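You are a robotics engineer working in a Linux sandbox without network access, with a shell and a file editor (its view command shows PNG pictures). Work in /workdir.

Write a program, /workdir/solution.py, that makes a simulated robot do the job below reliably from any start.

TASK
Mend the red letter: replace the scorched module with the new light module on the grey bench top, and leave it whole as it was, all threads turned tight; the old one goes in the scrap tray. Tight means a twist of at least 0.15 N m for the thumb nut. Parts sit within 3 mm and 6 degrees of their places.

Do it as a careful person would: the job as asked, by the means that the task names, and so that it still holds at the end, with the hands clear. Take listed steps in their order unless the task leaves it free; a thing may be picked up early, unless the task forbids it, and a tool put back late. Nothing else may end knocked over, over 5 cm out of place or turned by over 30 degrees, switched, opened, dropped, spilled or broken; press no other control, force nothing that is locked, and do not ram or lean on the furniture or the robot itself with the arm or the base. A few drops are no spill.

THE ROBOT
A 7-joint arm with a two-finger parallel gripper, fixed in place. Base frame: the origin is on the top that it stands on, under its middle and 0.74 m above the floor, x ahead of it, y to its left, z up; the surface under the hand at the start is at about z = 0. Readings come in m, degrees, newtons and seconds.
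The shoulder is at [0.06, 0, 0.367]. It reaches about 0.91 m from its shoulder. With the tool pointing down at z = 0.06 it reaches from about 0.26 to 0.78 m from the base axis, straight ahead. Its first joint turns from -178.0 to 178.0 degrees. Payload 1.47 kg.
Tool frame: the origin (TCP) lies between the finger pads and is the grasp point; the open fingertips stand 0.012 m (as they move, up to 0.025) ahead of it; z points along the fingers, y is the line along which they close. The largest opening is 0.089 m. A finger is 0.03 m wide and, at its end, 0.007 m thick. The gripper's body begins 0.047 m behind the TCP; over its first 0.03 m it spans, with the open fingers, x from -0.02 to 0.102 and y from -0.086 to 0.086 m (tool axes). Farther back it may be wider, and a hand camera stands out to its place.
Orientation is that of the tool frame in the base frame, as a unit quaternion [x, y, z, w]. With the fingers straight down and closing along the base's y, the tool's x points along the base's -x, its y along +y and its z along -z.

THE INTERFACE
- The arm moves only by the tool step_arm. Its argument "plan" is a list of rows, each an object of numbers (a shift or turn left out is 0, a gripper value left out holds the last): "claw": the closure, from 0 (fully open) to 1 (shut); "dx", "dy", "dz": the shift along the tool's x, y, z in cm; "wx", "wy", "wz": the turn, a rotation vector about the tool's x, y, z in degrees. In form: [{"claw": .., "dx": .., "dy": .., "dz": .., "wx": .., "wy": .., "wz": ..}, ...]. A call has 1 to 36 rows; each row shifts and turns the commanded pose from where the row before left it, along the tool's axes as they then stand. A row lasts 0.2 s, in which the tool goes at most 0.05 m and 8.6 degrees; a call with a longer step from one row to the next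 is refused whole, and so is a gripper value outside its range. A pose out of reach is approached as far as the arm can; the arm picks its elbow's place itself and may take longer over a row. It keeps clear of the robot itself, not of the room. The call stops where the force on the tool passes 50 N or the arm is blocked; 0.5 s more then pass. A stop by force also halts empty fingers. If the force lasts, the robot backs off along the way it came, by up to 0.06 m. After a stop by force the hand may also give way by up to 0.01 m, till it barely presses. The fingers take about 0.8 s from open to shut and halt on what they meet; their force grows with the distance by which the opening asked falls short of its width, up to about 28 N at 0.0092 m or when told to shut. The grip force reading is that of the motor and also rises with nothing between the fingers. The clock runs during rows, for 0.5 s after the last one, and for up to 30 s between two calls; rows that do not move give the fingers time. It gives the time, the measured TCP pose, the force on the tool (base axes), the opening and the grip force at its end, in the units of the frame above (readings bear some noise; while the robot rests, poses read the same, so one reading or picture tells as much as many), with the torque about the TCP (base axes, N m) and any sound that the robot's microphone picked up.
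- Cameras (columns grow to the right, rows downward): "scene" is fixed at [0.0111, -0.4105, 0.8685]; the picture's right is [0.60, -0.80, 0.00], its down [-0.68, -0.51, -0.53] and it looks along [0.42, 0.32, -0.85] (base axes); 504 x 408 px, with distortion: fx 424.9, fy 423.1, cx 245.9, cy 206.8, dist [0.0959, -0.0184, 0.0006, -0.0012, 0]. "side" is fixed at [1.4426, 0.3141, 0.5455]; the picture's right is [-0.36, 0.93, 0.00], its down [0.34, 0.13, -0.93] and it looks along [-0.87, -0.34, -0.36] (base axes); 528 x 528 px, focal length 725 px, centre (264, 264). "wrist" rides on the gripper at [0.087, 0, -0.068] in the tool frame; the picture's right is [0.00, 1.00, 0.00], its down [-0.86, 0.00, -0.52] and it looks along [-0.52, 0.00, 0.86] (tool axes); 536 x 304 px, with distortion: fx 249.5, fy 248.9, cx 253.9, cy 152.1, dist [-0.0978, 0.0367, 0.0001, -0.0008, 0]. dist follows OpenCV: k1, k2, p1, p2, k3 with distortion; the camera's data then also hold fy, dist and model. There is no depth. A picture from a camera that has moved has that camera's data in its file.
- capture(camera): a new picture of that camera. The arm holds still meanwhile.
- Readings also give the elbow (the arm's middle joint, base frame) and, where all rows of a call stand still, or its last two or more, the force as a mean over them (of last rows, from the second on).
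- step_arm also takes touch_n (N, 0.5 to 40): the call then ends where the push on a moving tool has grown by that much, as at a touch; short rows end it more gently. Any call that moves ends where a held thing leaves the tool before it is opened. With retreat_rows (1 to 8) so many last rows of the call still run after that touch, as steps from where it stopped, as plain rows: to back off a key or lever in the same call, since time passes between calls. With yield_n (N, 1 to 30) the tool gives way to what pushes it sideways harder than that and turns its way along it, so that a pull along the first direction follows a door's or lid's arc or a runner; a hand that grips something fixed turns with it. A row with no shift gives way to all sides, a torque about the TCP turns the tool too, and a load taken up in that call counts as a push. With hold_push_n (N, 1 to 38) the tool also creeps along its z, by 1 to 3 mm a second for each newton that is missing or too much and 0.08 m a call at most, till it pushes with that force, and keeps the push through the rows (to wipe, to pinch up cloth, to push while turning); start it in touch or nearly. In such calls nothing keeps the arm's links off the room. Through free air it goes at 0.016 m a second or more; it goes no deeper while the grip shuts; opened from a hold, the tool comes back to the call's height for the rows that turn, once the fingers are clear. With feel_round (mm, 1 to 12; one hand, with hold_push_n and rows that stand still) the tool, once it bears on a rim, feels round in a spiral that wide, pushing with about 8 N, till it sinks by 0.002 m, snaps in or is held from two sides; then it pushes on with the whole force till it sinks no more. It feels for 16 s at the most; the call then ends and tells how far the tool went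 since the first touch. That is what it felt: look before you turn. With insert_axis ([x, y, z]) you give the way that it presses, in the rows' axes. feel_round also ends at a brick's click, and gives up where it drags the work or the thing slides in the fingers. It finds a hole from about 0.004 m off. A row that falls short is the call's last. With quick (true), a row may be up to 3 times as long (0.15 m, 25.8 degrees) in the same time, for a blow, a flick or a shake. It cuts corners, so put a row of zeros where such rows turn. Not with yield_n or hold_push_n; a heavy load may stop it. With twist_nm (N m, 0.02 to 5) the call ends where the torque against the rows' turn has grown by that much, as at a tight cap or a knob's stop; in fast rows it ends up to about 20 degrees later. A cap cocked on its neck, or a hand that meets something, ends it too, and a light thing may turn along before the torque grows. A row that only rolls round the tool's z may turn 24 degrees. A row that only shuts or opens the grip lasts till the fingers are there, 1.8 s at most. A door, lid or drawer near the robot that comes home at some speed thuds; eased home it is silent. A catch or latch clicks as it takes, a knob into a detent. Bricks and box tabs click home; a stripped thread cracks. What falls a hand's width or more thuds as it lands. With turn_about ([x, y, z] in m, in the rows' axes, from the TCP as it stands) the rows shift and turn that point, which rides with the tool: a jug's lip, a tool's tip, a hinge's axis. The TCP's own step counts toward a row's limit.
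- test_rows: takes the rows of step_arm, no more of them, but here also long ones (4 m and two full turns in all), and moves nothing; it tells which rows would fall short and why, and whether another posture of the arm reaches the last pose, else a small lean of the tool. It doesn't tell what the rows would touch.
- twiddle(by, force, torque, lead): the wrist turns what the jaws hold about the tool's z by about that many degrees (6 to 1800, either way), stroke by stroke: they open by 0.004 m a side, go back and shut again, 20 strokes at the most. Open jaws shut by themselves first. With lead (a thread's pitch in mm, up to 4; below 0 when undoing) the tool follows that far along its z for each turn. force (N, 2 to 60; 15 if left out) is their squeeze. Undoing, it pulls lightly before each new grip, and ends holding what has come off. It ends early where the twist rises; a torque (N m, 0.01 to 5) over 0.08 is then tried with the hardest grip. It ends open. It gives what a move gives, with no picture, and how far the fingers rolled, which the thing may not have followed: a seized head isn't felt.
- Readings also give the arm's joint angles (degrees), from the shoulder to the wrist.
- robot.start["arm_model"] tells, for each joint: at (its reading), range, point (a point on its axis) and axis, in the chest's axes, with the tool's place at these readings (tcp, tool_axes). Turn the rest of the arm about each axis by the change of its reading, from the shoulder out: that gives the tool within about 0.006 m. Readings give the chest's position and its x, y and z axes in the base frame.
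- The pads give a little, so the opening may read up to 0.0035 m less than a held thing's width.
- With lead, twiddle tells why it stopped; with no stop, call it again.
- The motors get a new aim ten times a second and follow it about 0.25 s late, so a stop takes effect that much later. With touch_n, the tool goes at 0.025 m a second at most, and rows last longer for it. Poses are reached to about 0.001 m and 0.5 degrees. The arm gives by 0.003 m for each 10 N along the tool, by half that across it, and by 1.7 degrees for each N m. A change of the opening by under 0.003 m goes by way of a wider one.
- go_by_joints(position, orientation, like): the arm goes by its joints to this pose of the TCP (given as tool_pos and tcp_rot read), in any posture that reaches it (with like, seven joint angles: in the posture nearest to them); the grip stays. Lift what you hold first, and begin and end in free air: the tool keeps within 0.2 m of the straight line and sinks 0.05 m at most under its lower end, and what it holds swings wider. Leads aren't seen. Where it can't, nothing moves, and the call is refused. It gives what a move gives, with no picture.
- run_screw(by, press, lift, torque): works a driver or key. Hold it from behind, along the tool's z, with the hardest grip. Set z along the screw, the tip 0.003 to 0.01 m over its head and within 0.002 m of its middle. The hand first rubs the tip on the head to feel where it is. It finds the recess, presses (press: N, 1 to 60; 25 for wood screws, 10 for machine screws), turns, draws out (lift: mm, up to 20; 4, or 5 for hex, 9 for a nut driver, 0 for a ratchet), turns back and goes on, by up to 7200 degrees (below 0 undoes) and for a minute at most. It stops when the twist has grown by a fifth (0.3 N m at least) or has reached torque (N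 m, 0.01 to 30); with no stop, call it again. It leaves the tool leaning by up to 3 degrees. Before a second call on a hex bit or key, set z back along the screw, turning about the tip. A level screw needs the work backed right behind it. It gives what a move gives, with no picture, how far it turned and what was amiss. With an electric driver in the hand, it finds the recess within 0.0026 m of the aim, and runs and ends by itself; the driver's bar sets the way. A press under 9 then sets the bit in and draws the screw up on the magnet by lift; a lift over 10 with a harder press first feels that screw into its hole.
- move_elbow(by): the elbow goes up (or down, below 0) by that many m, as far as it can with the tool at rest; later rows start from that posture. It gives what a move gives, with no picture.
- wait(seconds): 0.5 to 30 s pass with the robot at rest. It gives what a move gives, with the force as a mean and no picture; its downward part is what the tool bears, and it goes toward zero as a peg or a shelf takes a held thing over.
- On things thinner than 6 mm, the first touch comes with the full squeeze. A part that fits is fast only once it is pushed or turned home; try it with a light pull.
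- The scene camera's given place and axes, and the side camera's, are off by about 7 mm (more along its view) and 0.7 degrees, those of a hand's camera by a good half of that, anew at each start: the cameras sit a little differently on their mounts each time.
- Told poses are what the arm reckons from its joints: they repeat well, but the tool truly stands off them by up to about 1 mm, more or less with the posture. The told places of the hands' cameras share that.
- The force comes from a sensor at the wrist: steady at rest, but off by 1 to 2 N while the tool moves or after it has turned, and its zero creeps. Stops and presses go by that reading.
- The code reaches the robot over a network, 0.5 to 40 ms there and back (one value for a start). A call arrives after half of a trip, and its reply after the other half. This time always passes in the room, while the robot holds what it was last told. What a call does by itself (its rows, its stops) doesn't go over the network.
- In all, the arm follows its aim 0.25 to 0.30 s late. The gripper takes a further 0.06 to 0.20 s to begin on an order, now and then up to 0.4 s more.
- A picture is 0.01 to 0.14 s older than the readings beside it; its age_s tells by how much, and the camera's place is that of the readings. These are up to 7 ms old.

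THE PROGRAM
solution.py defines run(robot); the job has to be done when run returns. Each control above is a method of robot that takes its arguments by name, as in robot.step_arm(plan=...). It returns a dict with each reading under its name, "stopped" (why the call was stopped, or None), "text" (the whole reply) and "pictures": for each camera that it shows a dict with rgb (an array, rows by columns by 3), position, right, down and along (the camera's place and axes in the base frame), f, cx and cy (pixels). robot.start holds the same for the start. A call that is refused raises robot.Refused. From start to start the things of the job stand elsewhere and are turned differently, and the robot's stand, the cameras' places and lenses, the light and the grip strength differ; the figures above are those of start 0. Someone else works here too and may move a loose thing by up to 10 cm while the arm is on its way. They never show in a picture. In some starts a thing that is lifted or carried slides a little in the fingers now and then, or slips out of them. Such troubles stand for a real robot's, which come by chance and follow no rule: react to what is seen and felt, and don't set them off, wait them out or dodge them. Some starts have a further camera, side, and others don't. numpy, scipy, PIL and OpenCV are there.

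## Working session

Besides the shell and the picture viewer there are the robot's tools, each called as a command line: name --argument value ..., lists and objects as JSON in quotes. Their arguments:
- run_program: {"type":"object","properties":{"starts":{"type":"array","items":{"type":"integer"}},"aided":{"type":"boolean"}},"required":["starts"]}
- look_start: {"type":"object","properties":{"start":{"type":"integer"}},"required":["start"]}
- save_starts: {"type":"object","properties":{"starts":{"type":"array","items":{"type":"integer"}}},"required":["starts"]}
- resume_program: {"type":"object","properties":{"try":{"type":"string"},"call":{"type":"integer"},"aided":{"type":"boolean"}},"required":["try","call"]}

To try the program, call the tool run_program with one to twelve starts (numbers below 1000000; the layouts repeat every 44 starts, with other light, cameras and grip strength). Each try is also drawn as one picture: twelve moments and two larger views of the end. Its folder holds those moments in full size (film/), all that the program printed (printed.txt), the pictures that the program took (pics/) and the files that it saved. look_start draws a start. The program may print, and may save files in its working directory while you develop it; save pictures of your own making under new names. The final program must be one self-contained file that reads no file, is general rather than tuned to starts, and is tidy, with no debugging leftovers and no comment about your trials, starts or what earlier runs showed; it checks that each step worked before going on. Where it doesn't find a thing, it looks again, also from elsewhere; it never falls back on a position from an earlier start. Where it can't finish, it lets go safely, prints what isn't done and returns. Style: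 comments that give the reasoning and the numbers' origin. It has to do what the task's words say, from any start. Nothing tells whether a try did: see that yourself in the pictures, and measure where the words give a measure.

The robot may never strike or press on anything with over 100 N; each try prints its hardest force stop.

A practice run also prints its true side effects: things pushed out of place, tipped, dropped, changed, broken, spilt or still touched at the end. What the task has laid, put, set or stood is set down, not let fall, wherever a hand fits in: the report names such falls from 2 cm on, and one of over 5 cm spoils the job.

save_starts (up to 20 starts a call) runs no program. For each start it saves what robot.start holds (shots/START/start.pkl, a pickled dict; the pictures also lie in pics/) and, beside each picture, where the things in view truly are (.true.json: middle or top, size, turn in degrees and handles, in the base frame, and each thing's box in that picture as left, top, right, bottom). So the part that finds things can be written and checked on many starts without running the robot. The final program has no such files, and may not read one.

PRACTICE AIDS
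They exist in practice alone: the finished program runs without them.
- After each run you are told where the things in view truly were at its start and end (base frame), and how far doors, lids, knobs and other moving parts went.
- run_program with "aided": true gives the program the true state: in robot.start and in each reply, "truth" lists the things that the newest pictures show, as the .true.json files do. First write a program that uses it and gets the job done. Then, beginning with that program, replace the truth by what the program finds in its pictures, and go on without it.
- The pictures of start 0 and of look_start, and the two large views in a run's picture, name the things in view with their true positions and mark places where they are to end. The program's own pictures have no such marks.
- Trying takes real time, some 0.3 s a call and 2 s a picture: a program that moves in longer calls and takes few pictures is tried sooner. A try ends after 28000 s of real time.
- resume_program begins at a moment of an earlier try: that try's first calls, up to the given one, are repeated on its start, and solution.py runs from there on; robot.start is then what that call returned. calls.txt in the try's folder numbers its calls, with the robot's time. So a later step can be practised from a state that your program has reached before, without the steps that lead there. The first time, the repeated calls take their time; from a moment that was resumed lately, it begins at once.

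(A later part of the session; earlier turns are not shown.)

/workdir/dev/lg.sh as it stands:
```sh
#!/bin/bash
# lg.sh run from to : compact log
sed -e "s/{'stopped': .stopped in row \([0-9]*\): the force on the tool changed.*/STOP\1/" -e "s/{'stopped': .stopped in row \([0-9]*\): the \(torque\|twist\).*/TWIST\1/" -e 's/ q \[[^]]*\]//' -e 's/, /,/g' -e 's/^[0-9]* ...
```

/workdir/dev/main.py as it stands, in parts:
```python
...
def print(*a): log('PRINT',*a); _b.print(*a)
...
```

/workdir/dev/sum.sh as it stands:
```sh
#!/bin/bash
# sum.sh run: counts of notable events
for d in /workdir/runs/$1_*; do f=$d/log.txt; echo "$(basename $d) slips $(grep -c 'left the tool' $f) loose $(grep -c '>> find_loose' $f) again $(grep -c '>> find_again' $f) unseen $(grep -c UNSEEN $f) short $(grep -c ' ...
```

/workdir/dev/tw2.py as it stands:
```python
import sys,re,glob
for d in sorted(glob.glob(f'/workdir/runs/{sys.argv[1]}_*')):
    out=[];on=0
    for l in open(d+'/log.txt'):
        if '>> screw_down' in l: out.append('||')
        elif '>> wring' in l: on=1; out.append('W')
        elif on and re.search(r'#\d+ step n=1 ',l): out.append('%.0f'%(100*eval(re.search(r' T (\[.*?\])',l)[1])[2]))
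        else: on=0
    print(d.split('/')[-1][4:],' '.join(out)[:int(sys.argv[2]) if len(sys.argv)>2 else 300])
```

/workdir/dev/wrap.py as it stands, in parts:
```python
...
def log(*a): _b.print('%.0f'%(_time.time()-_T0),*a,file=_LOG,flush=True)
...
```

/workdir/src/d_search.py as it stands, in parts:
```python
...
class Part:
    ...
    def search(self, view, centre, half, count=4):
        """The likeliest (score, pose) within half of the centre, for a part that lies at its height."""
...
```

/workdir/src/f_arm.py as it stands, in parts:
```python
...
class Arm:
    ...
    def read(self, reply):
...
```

run_program --starts '[382,352,355,357,359,360,363,364,367,372,377,385]' --aided true

```text
start 382: the program ran to its end; ended at 906 s after 499 calls; force stops 0; side effects: none; picture: runs/032_start382/film.png
truly, at the start (base frame, m): light module middle [-0.038, -0.383, 0.008], turned 175.0 degrees; letter shell middle [0.156, -0.315, 0.03], turned -180.0 degrees; thumb nut middle [0.204, -0.397, 0.057], turned 180.0 degrees; thumb nut middle [0.102, -0.241, 0.057], turned 180.0 degrees; scrap tray top [0.443, -0.159, 0.004], turned -165.0 degrees; leaflet middle [0.155, -0.568, 0.133], turned -177.0 degrees; letter plaque middle [0.158, -0.315, 0.03], turned -180.0 degrees
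truly, at the end (base frame, m): light module middle [0.203, -0.299, 0.021], turned 91.0 degrees; letter shell middle [0.156, -0.318, 0.03], turned -179.0 degrees; thumb nut middle [0.205, -0.399, 0.057], turned 80.0 degrees; thumb nut middle [0.101, -0.245, 0.057], turned -41.0 degrees; scorched module middle [0.443, -0.158, 0.012], turned -75.0 degrees; scrap tray top [0.443, -0.159, 0.004], turned -165.0 degrees; letter plaque middle [0.157, -0.318, 0.03], turned -179.0 degrees; leaflet middle [0.155, -0.568, 0.133], turned -177.0 degrees; scrap tray middle [0.443, -0.159, 0.013], turned -165.0 degrees
The letter is mended.

start 352: the program ran to its end; ended at 1039 s after 562 calls; force stops 0; side effects: none; picture: runs/032_start352/film.png
truly, at the start (base frame, m): light module middle [0.039, -0.155, 0.008], turned 50.0 degrees; letter shell middle [0.306, -0.165, 0.03], turned 180.0 degrees; thumb nut middle [0.354, -0.247, 0.057], turned 180.0 degrees; thumb nut middle [0.252, -0.091, 0.057], turned 180.0 degrees; scrap tray top [0.66, -0.089, 0.004], turned -144.0 degrees; leaflet middle [0.363, -0.426, 0.133], turned 180.0 degrees; letter plaque middle [0.307, -0.165, 0.03], turned 180.0 degrees
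truly, at the end (base frame, m): light module middle [0.354, -0.203, 0.021], turned -90.0 degrees; light module middle [0.355, -0.146, 0.021], turned -89.0 degrees; light module middle [0.35, -0.091, 0.021], turned 180.0 degrees; light module middle [0.296, -0.091, 0.021], turned 180.0 degrees; reflector plate middle [0.307, -0.165, 0.026], turned -180.0 degrees; letter shell middle [0.306, -0.165, 0.03], turned 180.0 degrees; thumb nut middle [0.354, -0.247, 0.057], turned 56.0 degrees; thumb nut middle [0.252, -0.091, 0.057], turned -16.0 degrees; scorched module middle [0.659, -0.086, 0.012], turned 96.0 degrees; scrap tray top [0.66, -0.089, 0.004], turned -144.0 degrees; letter plaque middle [0.308, -0.165, 0.03], turned -180.0 degrees; leaflet middle [0.363, -0.426, 0.133], turned 180.0 degrees; scrap tray middle [0.66, -0.089, 0.013], turned -144.0 degrees
DROP 2 red shell [0.45 0.03 0.13]
DROP 3 reflector plate [0.4  0.04 0.14]
DROP 6 reflector plate [0.42 0.09 0.08]
The letter is mended.

start 355: the program ran to its end; ended at 923 s after 514 calls; force stops 0; side effects: none; picture: runs/032_start355/film.png
truly, at the start (base frame, m): light module middle [0.011, -0.341, 0.008], turned -80.0 degrees; letter shell middle [0.256, -0.265, 0.03], turned 180.0 degrees; thumb nut middle [0.304, -0.347, 0.057], turned 180.0 degrees; thumb nut middle [0.202, -0.191, 0.057], turned 180.0 degrees; scrap tray top [0.548, -0.281, 0.004], turned 145.0 degrees; leaflet middle [0.369, -0.523, 0.133], turned 177.0 degrees; letter plaque middle [0.257, -0.265, 0.03], turned 180.0 degrees; scrap tray middle [0.548, -0.281, 0.013], turned 145.0 degrees
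truly, at the end (base frame, m): light module middle [0.305, -0.246, 0.021], turned -89.0 degrees; letter shell middle [0.259, -0.265, 0.03], turned -179.0 degrees; thumb nut middle [0.307, -0.347, 0.057], turned 76.0 degrees; thumb nut middle [0.203, -0.193, 0.057], turned -136.0 degrees; scorched module middle [0.548, -0.286, 0.012], turned -123.0 degrees; scrap tray top [0.548, -0.281, 0.004], turned 145.0 degrees; letter plaque middle [0.259, -0.266, 0.03], turned -179.0 degrees; leaflet middle [0.369, -0.523, 0.133], turned 177.0 degrees; scrap tray middle [0.548, -0.281, 0.013], turned 145.0 degrees
DROP 3 reflector plate [ 0.43 -0.11  0.14]
DROP 6 reflector plate [ 0.41 -0.07  0.09]
DROP 7 red shell [ 0.3  -0.24  0.12]
The letter is mended.

start 357: the program ran to its end; ended at 1099 s after 628 calls; force stops 0; side effects: none; picture: runs/032_start357/film.png
truly, at the start (base frame, m): light module middle [-0.008, -0.287, 0.008], turned 179.0 degrees; letter shell middle [0.206, -0.265, 0.03], turned 180.0 degrees; thumb nut middle [0.254, -0.347, 0.057], turned 180.0 degrees; thumb nut middle [0.152, -0.191, 0.057], turned 180.0 degrees; scrap tray top [0.491, -0.133, 0.004], turned 147.0 degrees; scrap tray middle [0.491, -0.133, 0.013], turned 147.0 degrees; letter plaque middle [0.207, -0.265, 0.03], turned 180.0 degrees
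truly, at the end (base frame, m): light module middle [0.254, -0.247, 0.021], turned -91.0 degrees; letter shell middle [0.205, -0.265, 0.03], turned 179.0 degrees; thumb nut middle [0.252, -0.348, 0.057], turned 75.0 degrees; thumb nut middle [0.152, -0.191, 0.057], turned 29.0 degrees; scorched module middle [0.489, -0.135, 0.012], turned -121.0 degrees; scrap tray top [0.491, -0.133, 0.004], turned 147.0 degrees; letter plaque middle [0.207, -0.265, 0.03], turned 179.0 degrees; leaflet middle [0.172, -0.527, 0.133], turned 178.0 degrees; scrap tray middle [0.491, -0.133, 0.013], turned 147.0 degrees
DROP 3 reflector plate [ 0.25 -0.24  0.14]
DROP 6 reflector plate [ 0.44 -0.35  0.1 ]
DROP 7 red shell [ 0.51 -0.34  0.07]
The letter is mended.

start 359: the program ran to its end; ended at 838 s after 459 calls; force stops 0; side effects: none; picture: runs/032_start359/film.png
truly, at the start (base frame, m): light module middle [0.21, 0.091, 0.008], turned -32.0 degrees; letter shell middle [0.315, 0.356, 0.03], turned -90.0 degrees; thumb nut middle [0.397, 0.404, 0.057], turned -90.0 degrees; thumb nut middle [0.241, 0.302, 0.057], turned -90.0 degrees; scrap tray top [0.137, 0.648, 0.004], turned -60.0 degrees; letter plaque middle [0.315, 0.358, 0.03], turned -90.0 degrees; scrap tray middle [0.137, 0.648, 0.013], turned -60.0 degrees
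truly, at the end (base frame, m): light module middle [0.297, 0.402, 0.021], turned 0.0 degrees; letter shell middle [0.316, 0.354, 0.03], turned -91.0 degrees; thumb nut middle [0.398, 0.402, 0.057], turned 165.0 degrees; thumb nut middle [0.241, 0.301, 0.057], turned 170.0 degrees; scorched module middle [0.138, 0.648, 0.012], turned 60.0 degrees; scrap tray top [0.137, 0.648, 0.004], turned -60.0 degrees; letter plaque middle [0.315, 0.356, 0.03], turned -90.0 degrees; leaflet middle [0.585, 0.283, 0.133], turned -92.0 degrees; scrap tray middle [0.137, 0.648, 0.013], turned -60.0 degrees
DROP 3 reflector plate [0.29 0.4  0.13]
The letter is mended.

start 360: the program ran to its end; ended at 845 s after 470 calls; force stops 0; side effects: none; picture: runs/032_start360/film.png
truly, at the start (base frame, m): light module middle [0.255, 0.148, 0.008], turned -89.0 degrees; letter shell middle [0.315, 0.356, 0.03], turned -90.0 degrees; thumb nut middle [0.397, 0.404, 0.057], turned -90.0 degrees; thumb nut middle [0.241, 0.302, 0.057], turned -90.0 degrees; scrap tray top [0.323, 0.564, 0.004], turned -51.0 degrees; leaflet middle [0.597, 0.374, 0.133], turned -89.0 degrees; letter plaque middle [0.315, 0.358, 0.03], turned -90.0 degrees
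truly, at the end (base frame, m): light module middle [0.296, 0.403, 0.021], turned 0.0 degrees; letter shell middle [0.315, 0.355, 0.03], turned -90.0 degrees; thumb nut middle [0.396, 0.403, 0.057], turned 168.0 degrees; thumb nut middle [0.24, 0.301, 0.057], turned 164.0 degrees; scorched module middle [0.323, 0.562, 0.012], turned -82.0 degrees; scrap tray top [0.323, 0.564, 0.004], turned -51.0 degrees; letter plaque middle [0.314, 0.357, 0.03], turned -90.0 degrees; scrap tray middle [0.323, 0.564, 0.013], turned -51.0 degrees; leaflet middle [0.597, 0.374, 0.133], turned -89.0 degrees
DROP 3 reflector plate [0.17 0.41 0.14]
DROP 6 reflector plate [0.15 0.4  0.14]
The letter is mended.

start 363: the program ran to its end; ended at 924 s after 509 calls; force stops 0; side effects: none; picture: runs/032_start363/film.png
truly, at the start (base frame, m): light module middle [0.058, -0.167, 0.008], turned -7.0 degrees; letter shell middle [0.306, -0.165, 0.03], turned 180.0 degrees; thumb nut middle [0.354, -0.247, 0.057], turned 180.0 degrees; thumb nut middle [0.252, -0.091, 0.057], turned 180.0 degrees; scrap tray top [0.619, -0.055, 0.004], turned -177.0 degrees; scrap tray middle [0.619, -0.055, 0.013], turned -177.0 degrees; letter plaque middle [0.307, -0.165, 0.03], turned 180.0 degrees
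truly, at the end (base frame, m): light module middle [0.355, -0.147, 0.021], turned -90.0 degrees; letter shell middle [0.308, -0.167, 0.03], turned 180.0 degrees; thumb nut middle [0.354, -0.248, 0.057], turned 74.0 degrees; thumb nut middle [0.252, -0.092, 0.057], turned -137.0 degrees; scorched module middle [0.619, -0.055, 0.012], turned -87.0 degrees; scrap tray top [0.619, -0.055, 0.004], turned -177.0 degrees; letter plaque middle [0.308, -0.166, 0.03], turned 180.0 degrees; leaflet middle [0.274, -0.425, 0.133], turned 174.0 degrees; scrap tray middle [0.619, -0.055, 0.013], turned -177.0 degrees
DROP 3 reflector plate [ 0.35 -0.14  0.08]
DROP 6 reflector plate [0.35 0.07 0.14]
The letter is mended.

start 364: the program ran to its end; ended at 838 s after 453 calls; force stops 0; side effects: none; picture: runs/032_start364/film.png
truly, at the start (base frame, m): light module middle [-0.006, -0.225, 0.008], turned 122.0 degrees; letter shell middle [0.256, -0.265, 0.03], turned 180.0 degrees; thumb nut middle [0.304, -0.347, 0.057], turned 180.0 degrees; thumb nut middle [0.202, -0.191, 0.057], turned 180.0 degrees; scrap tray top [0.631, -0.264, 0.004], turned -169.0 degrees; scrap tray middle [0.631, -0.264, 0.013], turned -169.0 degrees
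truly, at the end (base frame, m): light module middle [0.302, -0.247, 0.021], turned 89.0 degrees; letter shell middle [0.253, -0.263, 0.03], turned 179.0 degrees; thumb nut middle [0.302, -0.346, 0.057], turned 78.0 degrees; thumb nut middle [0.201, -0.189, 0.057], turned 70.0 degrees; scorched module middle [0.63, -0.263, 0.012], turned -78.0 degrees; scrap tray top [0.631, -0.264, 0.004], turned -169.0 degrees; letter plaque middle [0.256, -0.264, 0.03], turned 180.0 degrees; leaflet middle [0.279, -0.516, 0.133], turned -176.0 degrees; scrap tray middle [0.631, -0.264, 0.013], turned -169.0 degrees
DROP 3 reflector plate [ 0.3  -0.24  0.06]
The letter is mended.

start 367: the program ran to its end; ended at 787 s after 437 calls; force stops 0; side effects: none; picture: runs/032_start367/film.png
truly, at the start (base frame, m): light module middle [0.346, -0.13, 0.008], turned -143.0 degrees; letter shell middle [0.474, 0.029, 0.03], turned -135.0 degrees; thumb nut middle [0.566, 0.005, 0.057], turned -135.0 degrees; thumb nut middle [0.384, 0.043, 0.057], turned -135.0 degrees; scrap tray top [0.623, 0.333, 0.004], turned -111.0 degrees; scrap tray middle [0.623, 0.333, 0.013], turned -111.0 degrees; letter plaque middle [0.476, 0.03, 0.03], turned -135.0 degrees
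truly, at the end (base frame, m): light module middle [0.49, 0.077, 0.021], turned -45.0 degrees; letter shell middle [0.47, 0.03, 0.03], turned -135.0 degrees; thumb nut middle [0.561, 0.006, 0.057], turned 120.0 degrees; thumb nut middle [0.379, 0.045, 0.057], turned 147.0 degrees; scorched module middle [0.623, 0.335, 0.012], turned -97.0 degrees; scrap tray top [0.623, 0.333, 0.004], turned -111.0 degrees; letter plaque middle [0.47, 0.032, 0.03], turned -135.0 degrees; leaflet middle [0.626, -0.188, 0.133], turned -136.0 degrees; scrap tray middle [0.623, 0.333, 0.013], turned -111.0 degrees
DROP 6 reflector plate [0.36 0.28 0.09]
The letter is mended.

start 372: the program ran to its end; ended at 833 s after 458 calls; force stops 0; side effects: none; picture: runs/032_start372/film.png
truly, at the start (base frame, m): light module middle [0.257, 0.187, 0.008], turned -54.0 degrees; letter shell middle [0.315, 0.356, 0.03], turned -90.0 degrees; thumb nut middle [0.397, 0.404, 0.057], turned -90.0 degrees; thumb nut middle [0.241, 0.302, 0.057], turned -90.0 degrees; scrap tray top [0.3, 0.623, 0.004], turned -85.0 degrees; letter plaque middle [0.315, 0.358, 0.03], turned -90.0 degrees; scrap tray middle [0.3, 0.623, 0.013], turned -85.0 degrees
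truly, at the end (base frame, m): light module middle [0.298, 0.404, 0.021], turned 1.0 degrees; letter shell middle [0.316, 0.356, 0.03], turned -90.0 degrees; thumb nut middle [0.398, 0.405, 0.057], turned 172.0 degrees; thumb nut middle [0.243, 0.302, 0.057], turned 169.0 degrees; scorched module middle [0.3, 0.624, 0.012], turned -86.0 degrees; scrap tray top [0.3, 0.623, 0.004], turned -85.0 degrees; letter plaque middle [0.316, 0.358, 0.03], turned -89.0 degrees; leaflet middle [0.592, 0.347, 0.133], turned -91.0 degrees; scrap tray middle [0.3, 0.623, 0.013], turned -85.0 degrees
DROP 3 reflector plate [0.23 0.4  0.14]
DROP 6 reflector plate [0.29 0.41 0.1 ]
The letter is mended.

start 377: the program ran to its end; ended at 1140 s after 655 calls; force stops 0; side effects: none; picture: runs/032_start377/film.png
truly, at the start (base frame, m): light module middle [0.045, -0.212, 0.008], turned -71.0 degrees; letter shell middle [0.206, -0.265, 0.03], turned 180.0 degrees; thumb nut middle [0.254, -0.347, 0.057], turned 180.0 degrees; thumb nut middle [0.152, -0.191, 0.057], turned 180.0 degrees; scrap tray top [0.43, -0.32, 0.004], turned 163.0 degrees; leaflet middle [0.19, -0.527, 0.133], turned -177.0 degrees; letter plaque middle [0.207, -0.265, 0.03], turned 180.0 degrees; scrap tray middle [0.43, -0.32, 0.013], turned 163.0 degrees
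truly, at the end (base frame, m): light module middle [0.25, -0.245, 0.021], turned -91.0 degrees; letter shell middle [0.202, -0.262, 0.03], turned 179.0 degrees; thumb nut middle [0.248, -0.345, 0.057], turned 70.0 degrees; thumb nut middle [0.149, -0.187, 0.057], turned -92.0 degrees; scorched module middle [0.43, -0.319, 0.012], turned -46.0 degrees; scrap tray top [0.43, -0.32, 0.004], turned 163.0 degrees; letter plaque middle [0.203, -0.262, 0.03], turned 179.0 degrees; leaflet middle [0.19, -0.527, 0.133], turned -177.0 degrees; scrap tray middle [0.43, -0.32, 0.013], turned 163.0 degrees
DROP 3 reflector plate [ 0.25 -0.24  0.07]
DROP 6 reflector plate [ 0.38 -0.11  0.1 ]
The letter is mended.

start 385: the program ran to its end; ended at 975 s after 544 calls; force stops 0; side effects: none; picture: runs/032_start385/film.png
truly, at the start (base frame, m): light module middle [0.063, -0.204, 0.008], turned -135.0 degrees; letter shell middle [0.306, -0.215, 0.03], turned 180.0 degrees; thumb nut middle [0.354, -0.297, 0.057], turned 180.0 degrees; thumb nut middle [0.252, -0.141, 0.057], turned 180.0 degrees; scrap tray top [0.657, -0.084, 0.004], turned -144.0 degrees; leaflet middle [0.233, -0.484, 0.133], turned 178.0 degrees; letter plaque middle [0.307, -0.215, 0.03], turned 180.0 degrees
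truly, at the end (base frame, m): light module middle [0.354, -0.198, 0.021], turned 90.0 degrees; letter shell middle [0.306, -0.216, 0.03], turned 180.0 degrees; thumb nut middle [0.353, -0.298, 0.057], turned 78.0 degrees; thumb nut middle [0.252, -0.141, 0.057], turned -159.0 degrees; scorched module middle [0.658, -0.083, 0.012], turned 90.0 degrees; scrap tray top [0.657, -0.084, 0.004], turned -144.0 degrees; letter plaque middle [0.307, -0.216, 0.03], turned 180.0 degrees; leaflet middle [0.233, -0.484, 0.133], turned 178.0 degrees; scrap tray middle [0.657, -0.084, 0.013], turned -144.0 degrees
DROP 2 red shell [ 0.35 -0.19  0.08]
DROP 6 reflector plate [ 0.48 -0.26  0.14]
DROP 7 red shell [ 0.58 -0.3   0.05]
The letter is mended.
```

```bash
cd /workdir; dev/sum.sh 032; python dev/tw2.py 032 | awk '{print $1, $NF}' | tr '\n' ' '; echo; grep -h "FOUND" runs/032_*/log.txt | cut -c1-80; dev/lg.sh 032_start382 277 300 170 | grep -v "search\|fit \["
```

```text
032_start352 slips 0 loose 4 again 0 unseen 1 short 0 refused 1 fetch 13 insert 5 rub 1 heard thud, maxF 5
032_start355 slips 0 loose 3 again 1 unseen 1 short 0 refused 0 fetch 14 insert 5 rub 2 heard  maxF 4
032_start357 slips 1 loose 4 again 0 unseen 0 short 0 refused 1 fetch 14 insert 5 rub 1 heard  maxF 6
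032_start359 slips 0 loose 1 again 0 unseen 0 short 0 refused 0 fetch 11 insert 5 rub 1 heard  maxF 6
032_start360 slips 0 loose 2 again 0 unseen 0 short 0 refused 0 fetch 12 insert 5 rub 1 heard  maxF 5
032_start363 slips 0 loose 3 again 1 unseen 1 short 0 refused 1 fetch 12 insert 5 rub 1 heard  maxF 5
032_start364 slips 0 loose 1 again 0 unseen 0 short 0 refused 0 fetch 11 insert 5 rub 2 heard  maxF 5
032_start367 slips 0 loose 1 again 0 unseen 0 short 0 refused 0 fetch 11 insert 5 rub 2 heard  maxF 6
032_start372 slips 0 loose 2 again 0 unseen 0 short 0 refused 0 fetch 12 insert 5 rub 3 heard  maxF 5
032_start377 slips 1 loose 3 again 1 unseen 0 short 0 refused 0 fetch 14 insert 6 rub 8 heard  maxF 10
032_start382 slips 2 loose 2 again 0 unseen 0 short 0 refused 0 fetch 12 insert 5 rub 4 heard  maxF 4
032_start385 slips 1 loose 4 again 0 unseen 0 short 0 refused 1 fetch 14 insert 5 rub 2 heard  maxF 6
start352 25 start355 26 start357 28 start359 27 start360 30 start363 26 start364 32 start367 27 start372 27 start377 27 start382 31 start385 31 
811    FOUND red shell (410.8 -19.1 0.0 y179.9 t0.0) tilt 0 mid [410.84 -19.11  
900    FOUND reflector plate (404.6 76.9 26.8 y62.5 t12.9) tilt 13 mid [404.18  
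1169    FOUND light module (503.9 -176.1 0.0 y81.3 t0.0) tilt 0 mid [ 503.89 -17
1254    FOUND reflector plate (458.7 124.4 40.0 y14.2 t0.0) tilt 0 mid [458.69 1
853    FOUND reflector plate (423.9 -95.1 29.9 y84.5 t9.9) tilt 10 mid [423.61 -
1009    FOUND reflector plate (423.3 -13.5 40.0 y45.8 t0.0) tilt 0 mid [423.27 -
1109    FOUND red shell (259.7 -262.9 17.1 y-178.1 t3.4) tilt 3 mid [ 259.49 -26
1113    FOUND reflector plate (210.6 -264.3 40.7 y177.9 t16.3) tilt 16 mid [ 211
1264    FOUND light module (40.2 -282.9 -0.0 y12.3 t0.0) tilt 0 mid [  40.22 -28
1336    FOUND reflector plate (478.5 -317.4 40.0 y14.3 t0.0) tilt 0 mid [ 478.55
1416    FOUND red shell (463.7 -368.4 -0.0 y179.2 t0.0) tilt 0 mid [ 463.67 -368
903    FOUND reflector plate (314.3 357.7 41.5 y-90.2 t16.5) tilt 17 mid [314.34
863    FOUND reflector plate (134.1 360.3 8.3 y-159.3 t3.8) tilt 4 mid [133.99 3
1049    FOUND reflector plate (111.0 359.7 23.3 y-174.6 t18.3) tilt 18 mid [111.
876    FOUND reflector plate (306.1 -165.2 24.0 y-179.7 t0.0) tilt 0 mid [ 306.0
1104    FOUND reflector plate (377.6 123.4 40.0 y43.0 t0.0) tilt 0 mid [377.57 1
1180    FOUND red shell (329.6 130.6 -0.0 y-149.1 t0.0) tilt 0 mid [329.6  130.6
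916    FOUND reflector plate (255.2 -264.4 24.0 y-179.9 t0.0) tilt 0 mid [ 255.2
1007    FOUND reflector plate (367.7 332.7 40.0 y58.8 t0.0) tilt 0 mid [367.71 3
911    FOUND reflector plate (196.7 377.2 26.4 y-142.5 t14.4) tilt 14 mid [196.3
1082    FOUND reflector plate (282.5 413.3 18.9 y-104.1 t9.6) tilt 10 mid [282.4
1076    FOUND red shell (385.6 -49.5 0.0 y-178.4 t0.0) tilt 0 mid [385.62 -49.48
1170    FOUND reflector plate (204.0 -263.9 24.0 y179.7 t0.0) tilt 0 mid [ 203.9
1522    FOUND reflector plate (415.7 -76.5 40.0 y14.7 t0.0) tilt 0 mid [415.75 -
993    FOUND light module (157.3 -302.7 10.0 y44.5 t0.0) tilt 0 mid [ 157.34 -30
1055    FOUND light module (121.1 -282.2 10.5 y-20.6 t0.0) tilt 0 mid [ 121.06 -
834    FOUND red shell (306.7 -215.2 10.8 y179.6 t0.0) tilt 0 mid [ 306.66 -215.
1002    FOUND scorched module (480.6 -137.5 0.0 y-5.6 t0.0) tilt 0 mid [ 480.57 
1147    FOUND reflector plate (543.4 -236.8 40.0 y3.4 t0.0) tilt 0 mid [ 543.39 
1247    FOUND red shell (526.6 -295.2 0.0 y149.4 t0.0) tilt 0 mid [ 526.57 -295.
#277 step n=15 t513 (94.3 -324.1 104.8 y-122.7 t0.1) F [0.19,-0.32,-0.36] T [0.06,0.06,0.01] g88.5/0 
   plan_rows n12 cost 0.32 worst 0.15 opt 0 0.2s
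#279 step n=15 t517 (79.7 -254.3 104.5 y147.1 t0.1) F [-0.13,-0.26,0.03] T [0.05,-0.04,-0.02] g88.5/0 
   fallen 8 [ 121. -282.   23.] (121.1 -282.2 10.0 y-20.6 t1.0) tilt 1 share 0.94
   FOUND light module (121.1 -282.2 10.5 y-20.6 t0.0) tilt 0 mid [ 121.06 -282.18   16.03]
   T light module [0.205,-0.353,0.021] -90.0 0 [0.013,0.03]
   T light module [0.122,-0.282,0.018] 159.0 0 [0.01,0.027]
   T light module [0.2,-0.241,0.021] -180.0 0 [0.013,0.03]
   T light module [0.145,-0.241,0.021] -180.0 0 [0.013,0.03]
>> fetch light module(121.1 -282.2 10.5 y-20.6 t0.0)
>> pick light module(121.1 -282.2 10.5 y-20.6 t0.0)
>> grasp light module(121.1 -282.2 10.5 y-20.6 t0.0)
#281 step n=1 t523 (79.7 -254.4 104.5 y147.1 t0.1) F [-0.24,-0.32,-0.31] T [0.04,-0.1,-0.03] g32.3/0 
   plan_rows n2 cost 0.27 worst 0.00 opt 0 0.1s
#282 step n=29 t529 (121.4 -282.7 80.6 y-20.7 t0.3) F [0.16,-0.29,-0.1] T [0.02,0.06,0.04] g32.3/0 
#283 test_rows {'n': 2} {}
   confirm light module (121.1 -282.2 10.5 y-20.6 t0.0) -> (121.2 -281.8 10.5 y-20.6 t0.0) share 1.00 
#285 step n=3 t531 (121.8 -281.3 75.3 y-20.7 t0.3) F [0.0,-0.23,-0.2] T [0.05,0.06,0.03] g32.3/0 
#286 step touch_n=4 n=9 t533 (121.5 -282.5 39.5 y-20.1 t0.2) F [0.3,-0.3,0.0] T [0.04,0.03,0.0] g32.3/0 
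>> shut_on
#287 step n=1 t534 (121.1 -282.4 39.7 y-20.1 t0.2) F [0.03,-0.05,-0.01] T [0.0,-0.01,0.0] g17.9/28 
#288 step n=1 t535 (121.1 -282.4 39.7 y-20.1 t0.2) F [-0.02,0.06,0.01] T [0.0,0.0,-0.01] g17.9/28 
#290 step n=10 t538 (121.2 -281.9 79.6 y-20.1 t0.2) F [-0.12,-0.01,-0.28] T [0.01,-0.02,0.0] g17.9/28 
>> seat light module(121.4 -282.2 50.4 y-20.2 t0.0)
>> bring letter(155.9 -315.1 0.0 y-179.5 t0.0)
#291 step n=4 t539 (121.2 -281.8 105.0 y-20.1 t0.2) F [-0.1,0.18,0.3] T [-0.01,-0.02,0.0] g17.9/28 
   plan_rows n2 cost 0.11 worst 0.00 opt 0 0.1s
#292 step n=13 t542 (204.5 -296.1 67.3 y-89.5 t0.2) F [-0.16,0.02,-0.46] T [-0.04,-0.07,-0.02] g17.9/28 
#293 test_rows {'n': 2} {}
   held light module moved [0. 0. 0.] [0. 0. 0.] share 0.92 (204.0 -296.8 38.1 y-89.6 t0.2) true (204.0 -296.0 38.0 y90.0 t0.0)
   confirm letter (155.9 -315.1 0.0 y-179.5 t0.0) -> (155.7 -314.7 0.0 y-179.3 t0.0) share 0.96 
>> insert
#295 step n=3 t544 (203.9 -295.3 67.5 y-89.5 t0.2) F [-0.1,0.32,-0.12] T [-0.05,-0.08,-0.02] g17.9/28 
#296 step touch_n=4 n=5 t545 (203.7 -295.2 49.1 y-88.9 t0.5) F [-0.1,-0.7,0.2] T [0.09,-0.01,0.0] g17.9/27 
#297 step n=3 t546 (203.7 -295.4 49.2 y-89.4 t0.2) F [-0.18,-0.57,-0.01] T [0.1,-0.02,0.01] g17.9/28 
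#298 step touch_n=2 n=10 t548 (204.3 -295.9 43.0 y-89.4 t0.2) F [-0.1,0.2,0.5] T [-0.06,0.0,0.0] g17.9/28 STOP9
>> release letter(155.7 -314.7 0.0 y-179.3 t0.0)
#299 step n=1 t550 (204.3 -295.9 43.0 y-89.4 t0.2) F [-0.05,0.16,0.13] T [-0.03,-0.02,0.0] g31.9/0 
#300 step n=5 t551 (203.6 -295.5 82.2 y-89.4 t0.2) F [0.1,0.16,-0.02] T [0.01,0.03,0.0] g31.9/0 
   confirm letter (155.7 -314.7 0.0 y-179.3 t0.0) -> (155.9 -314.9 0.0 y-179.4 t0.0) share 0.98 
   confirm light module (203.7 -296.4 13.0 y-89.4 t0.0) -> (203.6 -296.2 13.0 y-89.4 t0.0) share 1.00 
>> put_back_plate
>> sight_letter
```

View /workdir/runs/032_start382/film.png

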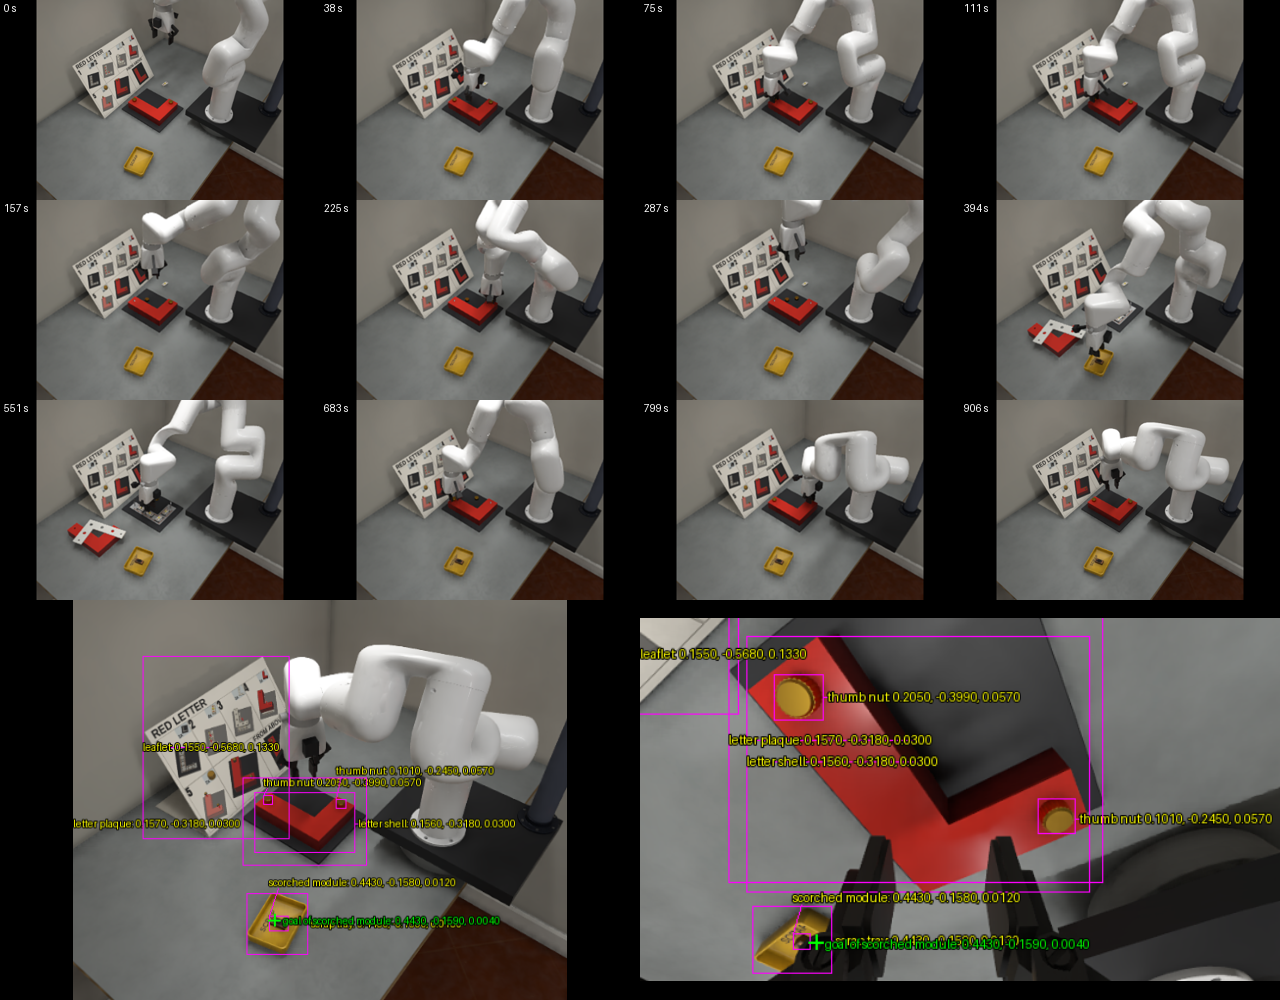

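```bash
cd /workdir && f=runs/032_start372/log.txt; n=$(grep -n "FOUND reflector" $f | tail -1 | cut -d: -f1); sed -n "$n,+32p" $f | sed -e 's/ q \[[^]]*\]//' -e 's/, /,/g' | grep -v "cap wrist\|test_rows" | cut -c1-150; echo; grep -n ">> insert\|>> fetch\|hold_push\|left the\|find_again\|put_aside" runs/032_start377/log.txt | sed -e 's/ q \[[^]]*\]//' -e 's/, /,/g' | cut -c1-120
```

```text
1082    FOUND reflector plate (282.5 413.3 18.9 y-104.1 t9.6) tilt 10 mid [282.48 413.61  20.89]
1082    T reflector plate [0.282,0.414,0.02] -104.0 10 [0.002,0.039]
1082 >> fetch reflector plate(282.5 413.3 18.9 y-104.1 t9.6)
1082 >> pick reflector plate(282.5 413.3 18.9 y-104.1 t9.6)
1082 >> grasp reflector plate(282.5 413.3 18.9 y-104.1 t9.6)
1085 #284 step n=1 t515 (313.7 356.9 300.0 y-80.3 t0.2) F [0.1,0.15,-0.23] T [-0.01,0.01,0.0] g58.5/0 
1085    plan_rows n40 cost 5.88 worst 0.00 opt 2 0.6s
1090 #285 step n=36 t523 (272.2 474.9 68.7 y166.3 t9.6) F [-0.02,-0.44,-1.61] T [-0.01,0.02,-0.01] g58.5/0 
1091 #287 step n=3 t524 (271.5 473.5 63.9 y166.3 t9.5) F [-0.14,-0.45,-1.51] T [0.02,-0.04,0.0] g58.5/0 
1092 #288 step n=3 t525 (272.0 474.7 63.8 y166.3 t9.5) F [-0.14,-0.55,-1.46] T [0.02,-0.01,0.0] g58.5/0 
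1094 #289 step touch_n=4 n=9 t528 (271.3 467.5 29.3 y166.4 t10.0) F [0.2,-0.2,0.2] T [0.04,0.03,0.0] g58.5/0 
1094 >> shut_on
1097 #290 step n=1 t529 (271.7 468.0 30.2 y166.4 t10.1) F [-0.12,-0.6,2.1] T [-0.09,0.04,0.02] g44.0/17 
1099 #291 step n=1 t531 (271.6 468.0 30.2 y166.5 t10.3) F [-0.36,-1.17,3.1] T [-0.07,-0.03,0.04] g44.0/27 
1102 #292 step n=10 t533 (271.3 467.9 69.2 y166.4 t10.1) F [-0.04,-0.09,-0.53] T [0.02,0.04,-0.02] g44.0/27 
1105 #293 step n=11 t536 (271.7 467.4 135.5 y166.0 t0.3) F [-0.05,0.37,-0.33] T [-0.06,0.0,0.0] g44.0/27 
1105 >> seat reflector plate(282.3 415.4 114.9 y-104.2 t0.4)
1105 >> bring letter(314.2 355.3 -0.0 y-90.0 t0.0)
1105    plan_rows n1 cost 0.04 worst 0.00 opt 0 0.0s
1107 #294 step n=6 t538 (291.3 403.1 108.3 y180.0 t0.4) F [0.07,0.08,-0.79] T [-0.02,-0.01,0.0] g44.0/27 
1108    held reflector plate moved [ 0.9 -0.7 -0.3] [0.7 0.  0.1] share 0.96 (313.1 354.6 88.0 y-90.2 t0.6) true (313.0 355.0 87.0 y-90.0 t0.0)
1108    confirm letter (314.2 355.3 -0.0 y-90.0 t0.0) -> (314.8 355.5 -0.0 y-90.0 t0.0) share 1.00 
1108 >> insert
1110 #297 step n=3 t539 (292.2 403.7 108.3 y-179.5 t0.4) F [-0.09,0.04,-0.64] T [-0.02,0.0,0.0] g44.0/28 
1112 #298 step touch_n=4 n=7 t541 (292.6 404.4 82.8 y-179.5 t0.4) F [0.2,0.2,-0.4] T [-0.02,0.02,0.0] g44.0/27 
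1113 #299 step n=3 t542 (293.1 403.4 82.8 y180.0 t0.5) F [0.0,-0.03,-0.49] T [0.03,0.02,0.01] g44.0/27 
1116 #300 step touch_n=2 n=21 t545 (293.1 403.1 66.8 y180.0 t0.5) F [0.1,0.0,0.4] T [0.01,-0.07,0.0] g44.0/28 {'stopped': "stopped in row 10: the forc
1128 #301 step hold_push_n=3 n=24 t550 (293.2 403.3 45.1 y180.0 t0.4) F [1.0,0.1,2.5] T [-0.09,0.06,0.01] g44.0/27 
1131 #302 step touch_n=2 n=2 t551 (292.9 403.0 45.1 y180.0 t0.3) F [-0.4,-0.3,1.0] T [-0.05,-0.01,-0.01] g44.0/27 {'stopped': "stopped in row 2: the f
1131 >> release letter(314.8 355.5 -0.0 y-90.0 t0.0)

88:89 >> fetch thumb nut(253.1 -348.1 50.0 y179.9 t0.0)
161:459 >> fetch thumb nut(150.5 -189.8 50.0 y179.8 t0.0)
311:1026 >> fetch red shell(204.1 -262.9 10.0 y179.8 t0.0)
330:1050 >> put_aside red shell(204.0 -263.2 49.4 y179.8 t0.2)
335:1056 #210 step n=13 t395 (432.8 -40.1 131.0 y89.4 t0.6) F [0.1,0.0,-0.1] T [-0.01,0.02,0.01] g1.9/2 {'stopped': 'sto
392:1076 >> fetch red shell(385.6 -49.5 0.0 y-178.4 t0.0)
409:1094 >> put_aside red shell(385.5 -50.0 40.0 y-178.6 t0.2)
437:1116 >> fetch reflector plate(203.9 -262.2 24.0 y179.8 t0.0)
512:1170 >> fetch reflector plate(204.0 -263.9 24.0 y179.7 t0.0)
571:1232 >> fetch scorched module(252.0 -245.3 13.0 y-90.2 t0.0)
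621:1273 >> fetch light module(45.3 -211.3 -0.0 y109.1 t0.0)
652:1299 >> insert
658:1316 #338 step hold_push_n=3 n=24 t606 (252.3 -245.9 46.4 y-93.3 t0.7) F [-1.0,-0.9,3.5] T [-0.01,0.01,0.05] g17.9/2
670:1335 #347 step hold_push_n=3 n=24 t619 (251.9 -245.9 46.3 y-93.6 t0.3) F [0.3,0.2,3.6] T [-0.04,-0.01,0.05] g17.9/28
679:1353 #353 step hold_push_n=3 n=24 t628 (252.9 -245.1 46.2 y-93.7 t0.7) F [0.1,0.2,3.3] T [-0.05,0.01,0.04] g17.9/28 
688:1368 #359 step hold_push_n=3 n=24 t638 (252.8 -244.0 46.5 y-93.8 t0.3) F [-0.6,-2.3,2.8] T [-0.02,-0.02,0.02] g17.9/
698:1384 #366 step hold_push_n=3 n=24 t648 (252.0 -244.7 46.6 y-93.7 t0.1) F [1.1,-1.1,2.6] T [-0.1,-0.08,0.04] g17.9/28
707:1401 #372 step hold_push_n=3 n=24 t658 (250.7 -246.2 46.7 y-93.8 t0.7) F [-0.2,0.6,3.7] T [0.03,0.07,-0.01] g17.9/28
716:1419 #378 step hold_push_n=3 n=24 t667 (252.6 -247.0 46.2 y-93.7 t0.4) F [-0.4,1.0,3.5] T [0.08,-0.03,0.06] g17.9/28
723:1423 >> put_aside light module(252.9 -247.4 18.3 y89.6 t0.2)
740:1438 >> find_again letter(203.8 -263.9 -0.0 y179.2 t0.0)
750:1443 >> fetch light module(3.5 -324.4 0.1 y89.3 t0.4)
775:1460 >> insert
780:1472 #412 step hold_push_n=3 n=24 t711 (251.1 -245.7 42.8 y-89.7 t0.4) F [0.0,0.3,1.3] T [-0.01,-0.03,0.0] g17.9/27 
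799:1481 >> fetch reflector plate(413.9 -76.6 40.0 y16.0 t0.0)
882:1522 >> fetch reflector plate(415.7 -76.5 40.0 y14.7 t0.0)
908:1551 >> insert
932:1570 >> fetch red shell(403.0 -122.9 0.0 y-179.1 t0.0)
958:1598 >> insert
980:1623 >> fetch thumb nut(176.8 -324.5 10.0 y-0.5 t0.0)
1006:1649 >> insert
1060:1868 >> fetch thumb nut(134.9 -286.8 10.0 y-135.8 t0.0)
1091:1906 >> insert
```

```bash
cd /workdir && sed -n "612,668p" runs/032_start377/log.txt | sed -e 's/ q \[[^]]*\]//' -e 's/, /,/g' -e 's/ T \[[^]]*\]//' | grep -v "test_rows" | cut -c1-160
```

```text
1265    search light module 0.56(131.9 -287.1 -0.0 y17.4 t0.0) 0.55(173.9 -329.1 -0.0 y86.9 t0.0) 0.30(43.9 -211.1 -0.0 y150.6 t0.0) 0.9s
1266    search light module 0.53(43.9 -211.1 -0.0 y75.3 t0.0) 0.52(135.9 -291.1 -0.0 y17.4 t0.0) 0.52(177.9 -323.1 -0.0 y86.9 t0.0) 0.8s
1269 #312 step n=4 t567 (430.3 -319.3 105.7 y-46.2 t0.3) F [-0.05,0.45,0.06] g32.0/0 
1270    plan_rows n24 cost 0.11 worst 0.00 opt 0 0.3s
1272 #313 step n=13 t570 (42.2 -239.2 150.2 y-46.2 t0.0) F [-0.56,0.41,0.06] g32.0/0 
1273 #314 cap wrist
1273    search light module 0.69(45.9 -211.1 -0.0 y104.2 t0.0) 0.1s
1273    fit ['MODULE'] (45.9 -211.1 -0.0 y104.2 t0.0) -> (45.3 -211.3 -0.0 y109.1 t0.0) 1.00
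1273 >> transfer light module(45.3 -211.3 -0.0 y109.1 t0.0) letter(203.9 -263.1 -0.0 y179.8 t0.0)
1273 >> fetch light module(45.3 -211.3 -0.0 y109.1 t0.0)
1273 >> pick light module(45.3 -211.3 -0.0 y109.1 t0.0)
1273 >> grasp light module(45.3 -211.3 -0.0 y109.1 t0.0)
1273    plan_rows n2 cost 119.08 worst 12.58 opt 1 0.1s
1274    plan_joints cost 2.11 worst 0.31 opt 1 [ -16.   43.  -99.  152. -123.  -54.   91.] 1.1s
1276 #315 step n=4 t573 (43.0 -238.9 169.9 y-46.2 t0.0) F [0.16,0.44,0.25] g32.0/0 
1277 #316 go_b  t575 (-83.9 -315.0 245.1 y-63.8 t38.2) F [0.4,0.8,0.0] g32.0/0 
1278 #317 go_b  t576 (-70.5 -408.8 274.4 y-56.5 t53.5) F [0.6,0.7,0.3] g32.0/0 
1280 #318 go_b  t578 (4.0 -395.5 207.6 y-51.1 t37.8) F [0.0,0.4,0.6] g32.0/0 
1281 #319 go_b  t580 (43.7 -239.4 170.1 y-71.0 t0.1) F [-0.4,0.8,-0.2] g32.0/0 
1283 #320 step n=9 t582 (45.3 -210.7 69.4 y-70.6 t0.1) F [-0.13,0.46,-0.44] g32.0/0 
1284 #322 cap wrist
1284    confirm light module (45.3 -211.3 -0.0 y109.1 t0.0) -> (45.2 -211.8 -0.0 y108.8 t0.0) share 1.00 
1285 #323 step n=3 t583 (45.5 -211.6 65.1 y-71.0 t0.2) F [-0.27,0.65,-0.04] g32.0/0 
1287 #324 step touch_n=4 n=9 t585 (45.8 -211.5 29.9 y-71.0 t0.4) F [0.0,-0.1,0.0] g32.0/0 
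1287 >> shut_on
1288 #325 step n=1 t586 (45.1 -212.0 30.0 y-71.6 t0.4) F [-0.01,0.0,-0.1] g17.9/28 
1289 #326 step n=1 t587 (45.1 -212.0 30.0 y-71.8 t0.4) F [-0.02,0.02,-0.08] g17.9/28 
1290 #327 cap wrist
1290    fit ['MODULE'] (45.2 -211.8 -0.0 y108.8 t0.0) -> (44.7 -211.5 -0.0 y111.6 t0.0) 0.81
1292 #328 step n=10 t590 (45.4 -211.7 69.6 y-71.6 t0.4) F [0.0,0.17,-0.13] g17.9/28 
1292 >> seat light module(45.0 -211.2 39.6 y111.8 t0.0)
1292 >> bring letter(203.9 -263.1 -0.0 y179.8 t0.0)
1295 #329 step n=4 t591 (45.6 -212.1 105.1 y-71.6 t0.4) F [0.0,0.29,0.49] g17.9/28 
1295    plan_rows n2 cost 0.08 worst 0.00 opt 1 0.1s
1298 #330 step n=10 t594 (252.0 -244.2 69.0 y-93.6 t0.3) F [0.0,0.55,-0.34] g17.9/28 
1299 #332 cap wrist
1299    held light module moved [0. 0. 0.] [0. 0. 0.] share 0.70 (251.9 -243.7 39.0 y89.7 t0.1) true (252.0 -244.0 39.0 y-93.0 t0.0)
1299    confirm letter (203.9 -263.1 -0.0 y179.8 t0.0) -> (204.2 -263.2 -0.0 y179.8 t0.0) share 0.98 
1299 >> insert
1301 #333 step n=3 t595 (252.9 -246.1 68.8 y-93.6 t0.3) F [-0.3,0.83,0.06] g17.9/27 
1302 #334 step touch_n=4 n=5 t597 (252.2 -245.9 49.3 y-93.6 t0.3) F [0.3,0.0,-0.2] g17.9/28 
1303 #335 step n=3 t598 (252.7 -246.7 50.5 y-93.6 t0.3) F [0.26,-0.17,-0.26] g17.9/28 
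1305 #336 step n=3 t599 (252.1 -245.6 50.0 y-93.3 t0.6) F [0.15,-0.12,-0.31] g17.9/28 
1307 #337 step touch_n=2 n=10 t601 (252.4 -245.6 46.8 y-93.3 t0.6) F [0.6,0.0,-0.2] g17.9/28 {'stopped': "stopped in row 6: the force on the tool changed by as 
1316 #338 step hold_push_n=3 n=24 t606 (252.3 -245.9 46.4 y-93.3 t0.7) F [-1.0,-0.9,3.5] g17.9/28 
1317 #339 cap wrist
1317    held light module moved [0. 0. 0.] [0. 0. 0.] share 0.74 (252.0 -245.5 16.4 y90.1 t0.3) true (252.0 -246.0 16.0 y-93.0 t0.0)
1319 #340 step n=3 t607 (252.2 -245.3 48.8 y-93.3 t0.6) F [-0.05,-0.04,-0.15] g17.9/28 
1320 #341 cap wrist
1320    held light module moved [0. 0. 0.] [0. 0. 0.] share 0.66 (251.9 -244.9 18.8 y90.1 t0.2) true (252.0 -245.0 19.0 y-93.0 t0.0)
1320    confirm letter (204.2 -263.2 -0.0 y179.8 t0.0) -> (203.9 -263.6 -0.0 y179.6 t0.0) share 0.95 
1321 #342 step n=3 t608 (253.2 -246.7 50.0 y-93.8 t0.5) F [0.05,-0.08,-0.04] g17.9/28 
1322 #343 step n=3 t610 (251.4 -246.5 49.7 y-93.8 t0.5) F [0.11,-0.01,0.05] g17.9/28 
1323 #344 step n=3 t611 (253.1 -247.0 50.7 y-93.8 t0.5) F [0.12,-0.23,0.1] g17.9/28 
1324 #345 step n=3 t612 (251.4 -246.1 49.5 y-93.8 t0.5) F [-0.02,-0.01,0.12] g17.9/28 
```

```bash
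cd /workdir && cat src/c_view.py | sed -n 95,179p; cat > dev/g3.py <<'EOF'
import glob,re,numpy as np
r=[]
for f in sorted(glob.glob('runs/0[23]*/log.txt')):
    L=open(f).read().split('\n')
    for i,l in enumerate(L):
        if '>> shut_on' in l and "fit ['MODULE']" in L[i+4] :
            t=re.search(r'\((\S+) (\S+) \S+ y(\S+) t(\S+)\)',L[i+2]); m=re.search(r'-> \((\S+) (\S+) \S+ y(\S+) t\S+\) (\S+)',L[i+4])
            if float(t[4])>2: continue
            y=np.radians(float(t[3])); d=np.array([float(m[1])-float(t[1]),float(m[2])-float(t[2])])
            r.append(((float(m[3])-float(t[3])+90)%180-90,d@(np.cos(y),np.sin(y)),d@(-np.sin(y),np.cos(y)),float(m[4])))
r=np.array(r); print(len(r)); print(np.percentile(r,[0,2,10,50,90,98,100],axis=0).round(2))
EOF
python dev/g3.py
```

```text
    return rows[found] * weights[:, None], misses[found] * weights


def motion_rows(points, slopes, origin):
    """How edge points move across their edges for a shift (m) and a turn (degrees) about origin."""
    return np.hstack([slopes, np.radians(np.cross(points - origin, slopes))])


# How far a guess may be off: along x, y, z (m) and about them (degrees).
FIXED = (1e-6, 1e-6, 1e-6, 1e-4, 1e-4, 1e-4)
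LEVEL = (0.02, 0.02, 1e-6, 1e-4, 1e-4, 10)
FREE = (0.01, 0.01, 0.01, 10, 10, 10)


def fit(views, shape, guess, slack=LEVEL, reach=6, others=(), axes=np.eye(3), nudge=0):
    """The pose that lays the shape's edges on those in the views, and the share that then agree.

    The slack is meant along the given axes; others are the (shape, pose) of things in front.
    The search begins at the guess shifted by the nudge; what the views don't show stays as guessed.
    """
    pose = changed(guess, nudge)
    prior = np.kron(np.eye(2), axes.T) / np.array(slack)[:, None]
    for span in np.maximum(2, np.round(reach * 0.8 ** np.arange(10))):
        rows, sides = [prior], [prior @ np.concatenate(change(pose, guess))]
        for view in views:
            points, slopes, misses = view.match(shape, pose, span, others)
            more_rows, more_sides = weighted(motion_rows(points, slopes, pose[:3, 3]), misses, span)
            rows.append(more_rows)
            sides.append(more_sides)
        step = np.linalg.lstsq(np.vstack(rows), np.concatenate(sides), rcond=None)[0]
        pose = changed(pose, step[:3], step[3:])
    # An edge agrees within the grain of the picture (0.7 pixels) and the error of the sizes (0.5 mm).
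    agree = np.concatenate([np.abs(misses) < np.hypot(0.7, 0.0005 * norm(slopes))
                            for _, slopes, misses in (view.match(shape, pose, 3, others) for view in views)])
    return pose, agree.sum() / max(len(agree), 12)


def best(fits):
    return max(fits, key=lambda result: result[1], default=(None, 0))


def unless_beaten(expected, others):
    """The expected fit, unless another is clearly better."""
    other = best(others)
    return other if other[1] > expected[1] + 0.1 else expected


def calibrate(views, things, mount):
    """How the wrist camera truly sits against its told place, from views of level things.

    Seen from other places and with the wrist rolled other ways, an error of the mount moves
    a thing differently in each view, so the mount and the things' poses can be told apart.
    """
    poses = [pose for _, pose in things]
    # The mount is stated to be off by about 4 mm and 0.4 degrees.
    prior = np.diag(1 / np.array([0.004] * 3 + [0.4] * 3 + list(LEVEL) * len(things)))
    for span in (9, 9, 7, 5, 4, 3, 2, 2, 2):
        rows, sides = [prior], [prior[:, :6] @ np.concatenate(change(mount, np.eye(4)))]
        for view in views:
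            for i, (shape, _) in enumerate(things):
                others = [(things[k][0], poses[k]) for k in range(i)]
                points, slopes, misses = view.match(shape, poses[i], span, others)
                block = np.zeros((len(points), len(prior)))
                block[:, :6] = -motion_rows(points, slopes, view.eye) @ np.kron(np.eye(2), view.pose[:3, :3])
                block[:, 6 * i + 6:6 * i + 12] = motion_rows(points, slopes, poses[i][:3, 3])
                more_rows, more_sides = weighted(block, misses, span)
                rows.append(more_rows)
                sides.append(more_sides)
        step = np.linalg.lstsq(np.vstack(rows), np.concatenate(sides), rcond=None)[0].reshape(-1, 6)
        mount = mount @ shift(*step[0, :3]) @ turn(*step[0, 3:])
        poses = [changed(pose, part[:3], part[3:]) for pose, part in zip(poses, step[1:])]
        for view in views:
            view.pose = view.told @ mount
    return mount, poses


def reading_error(views):
    """The steady level shift from the tool's readings to the wrist camera's told places, some 0.6 mm.

    It stays as it is when the wrist rolls, while the camera's own offset turns along.
    """
    rows = np.vstack([np.hstack([np.eye(3, 2), view.tool[:3, :3]]) for view in views])
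    return np.linalg.lstsq(rows, np.concatenate([change(view.tool, view.told)[0] for view in views]), rcond=None)[0][:2]


106
[[-1.   -1.38 -0.89  0.61]
 [-0.6  -1.19 -0.85  0.69]
 [-0.4  -0.77 -0.6   0.8 ]
 [-0.1  -0.22 -0.04  0.96]
 [ 0.4   0.49  0.69  1.  ]
 [ 0.7   1.14  0.86  1.  ]
 [ 3.4   1.35  1.15  1.  ]]
```

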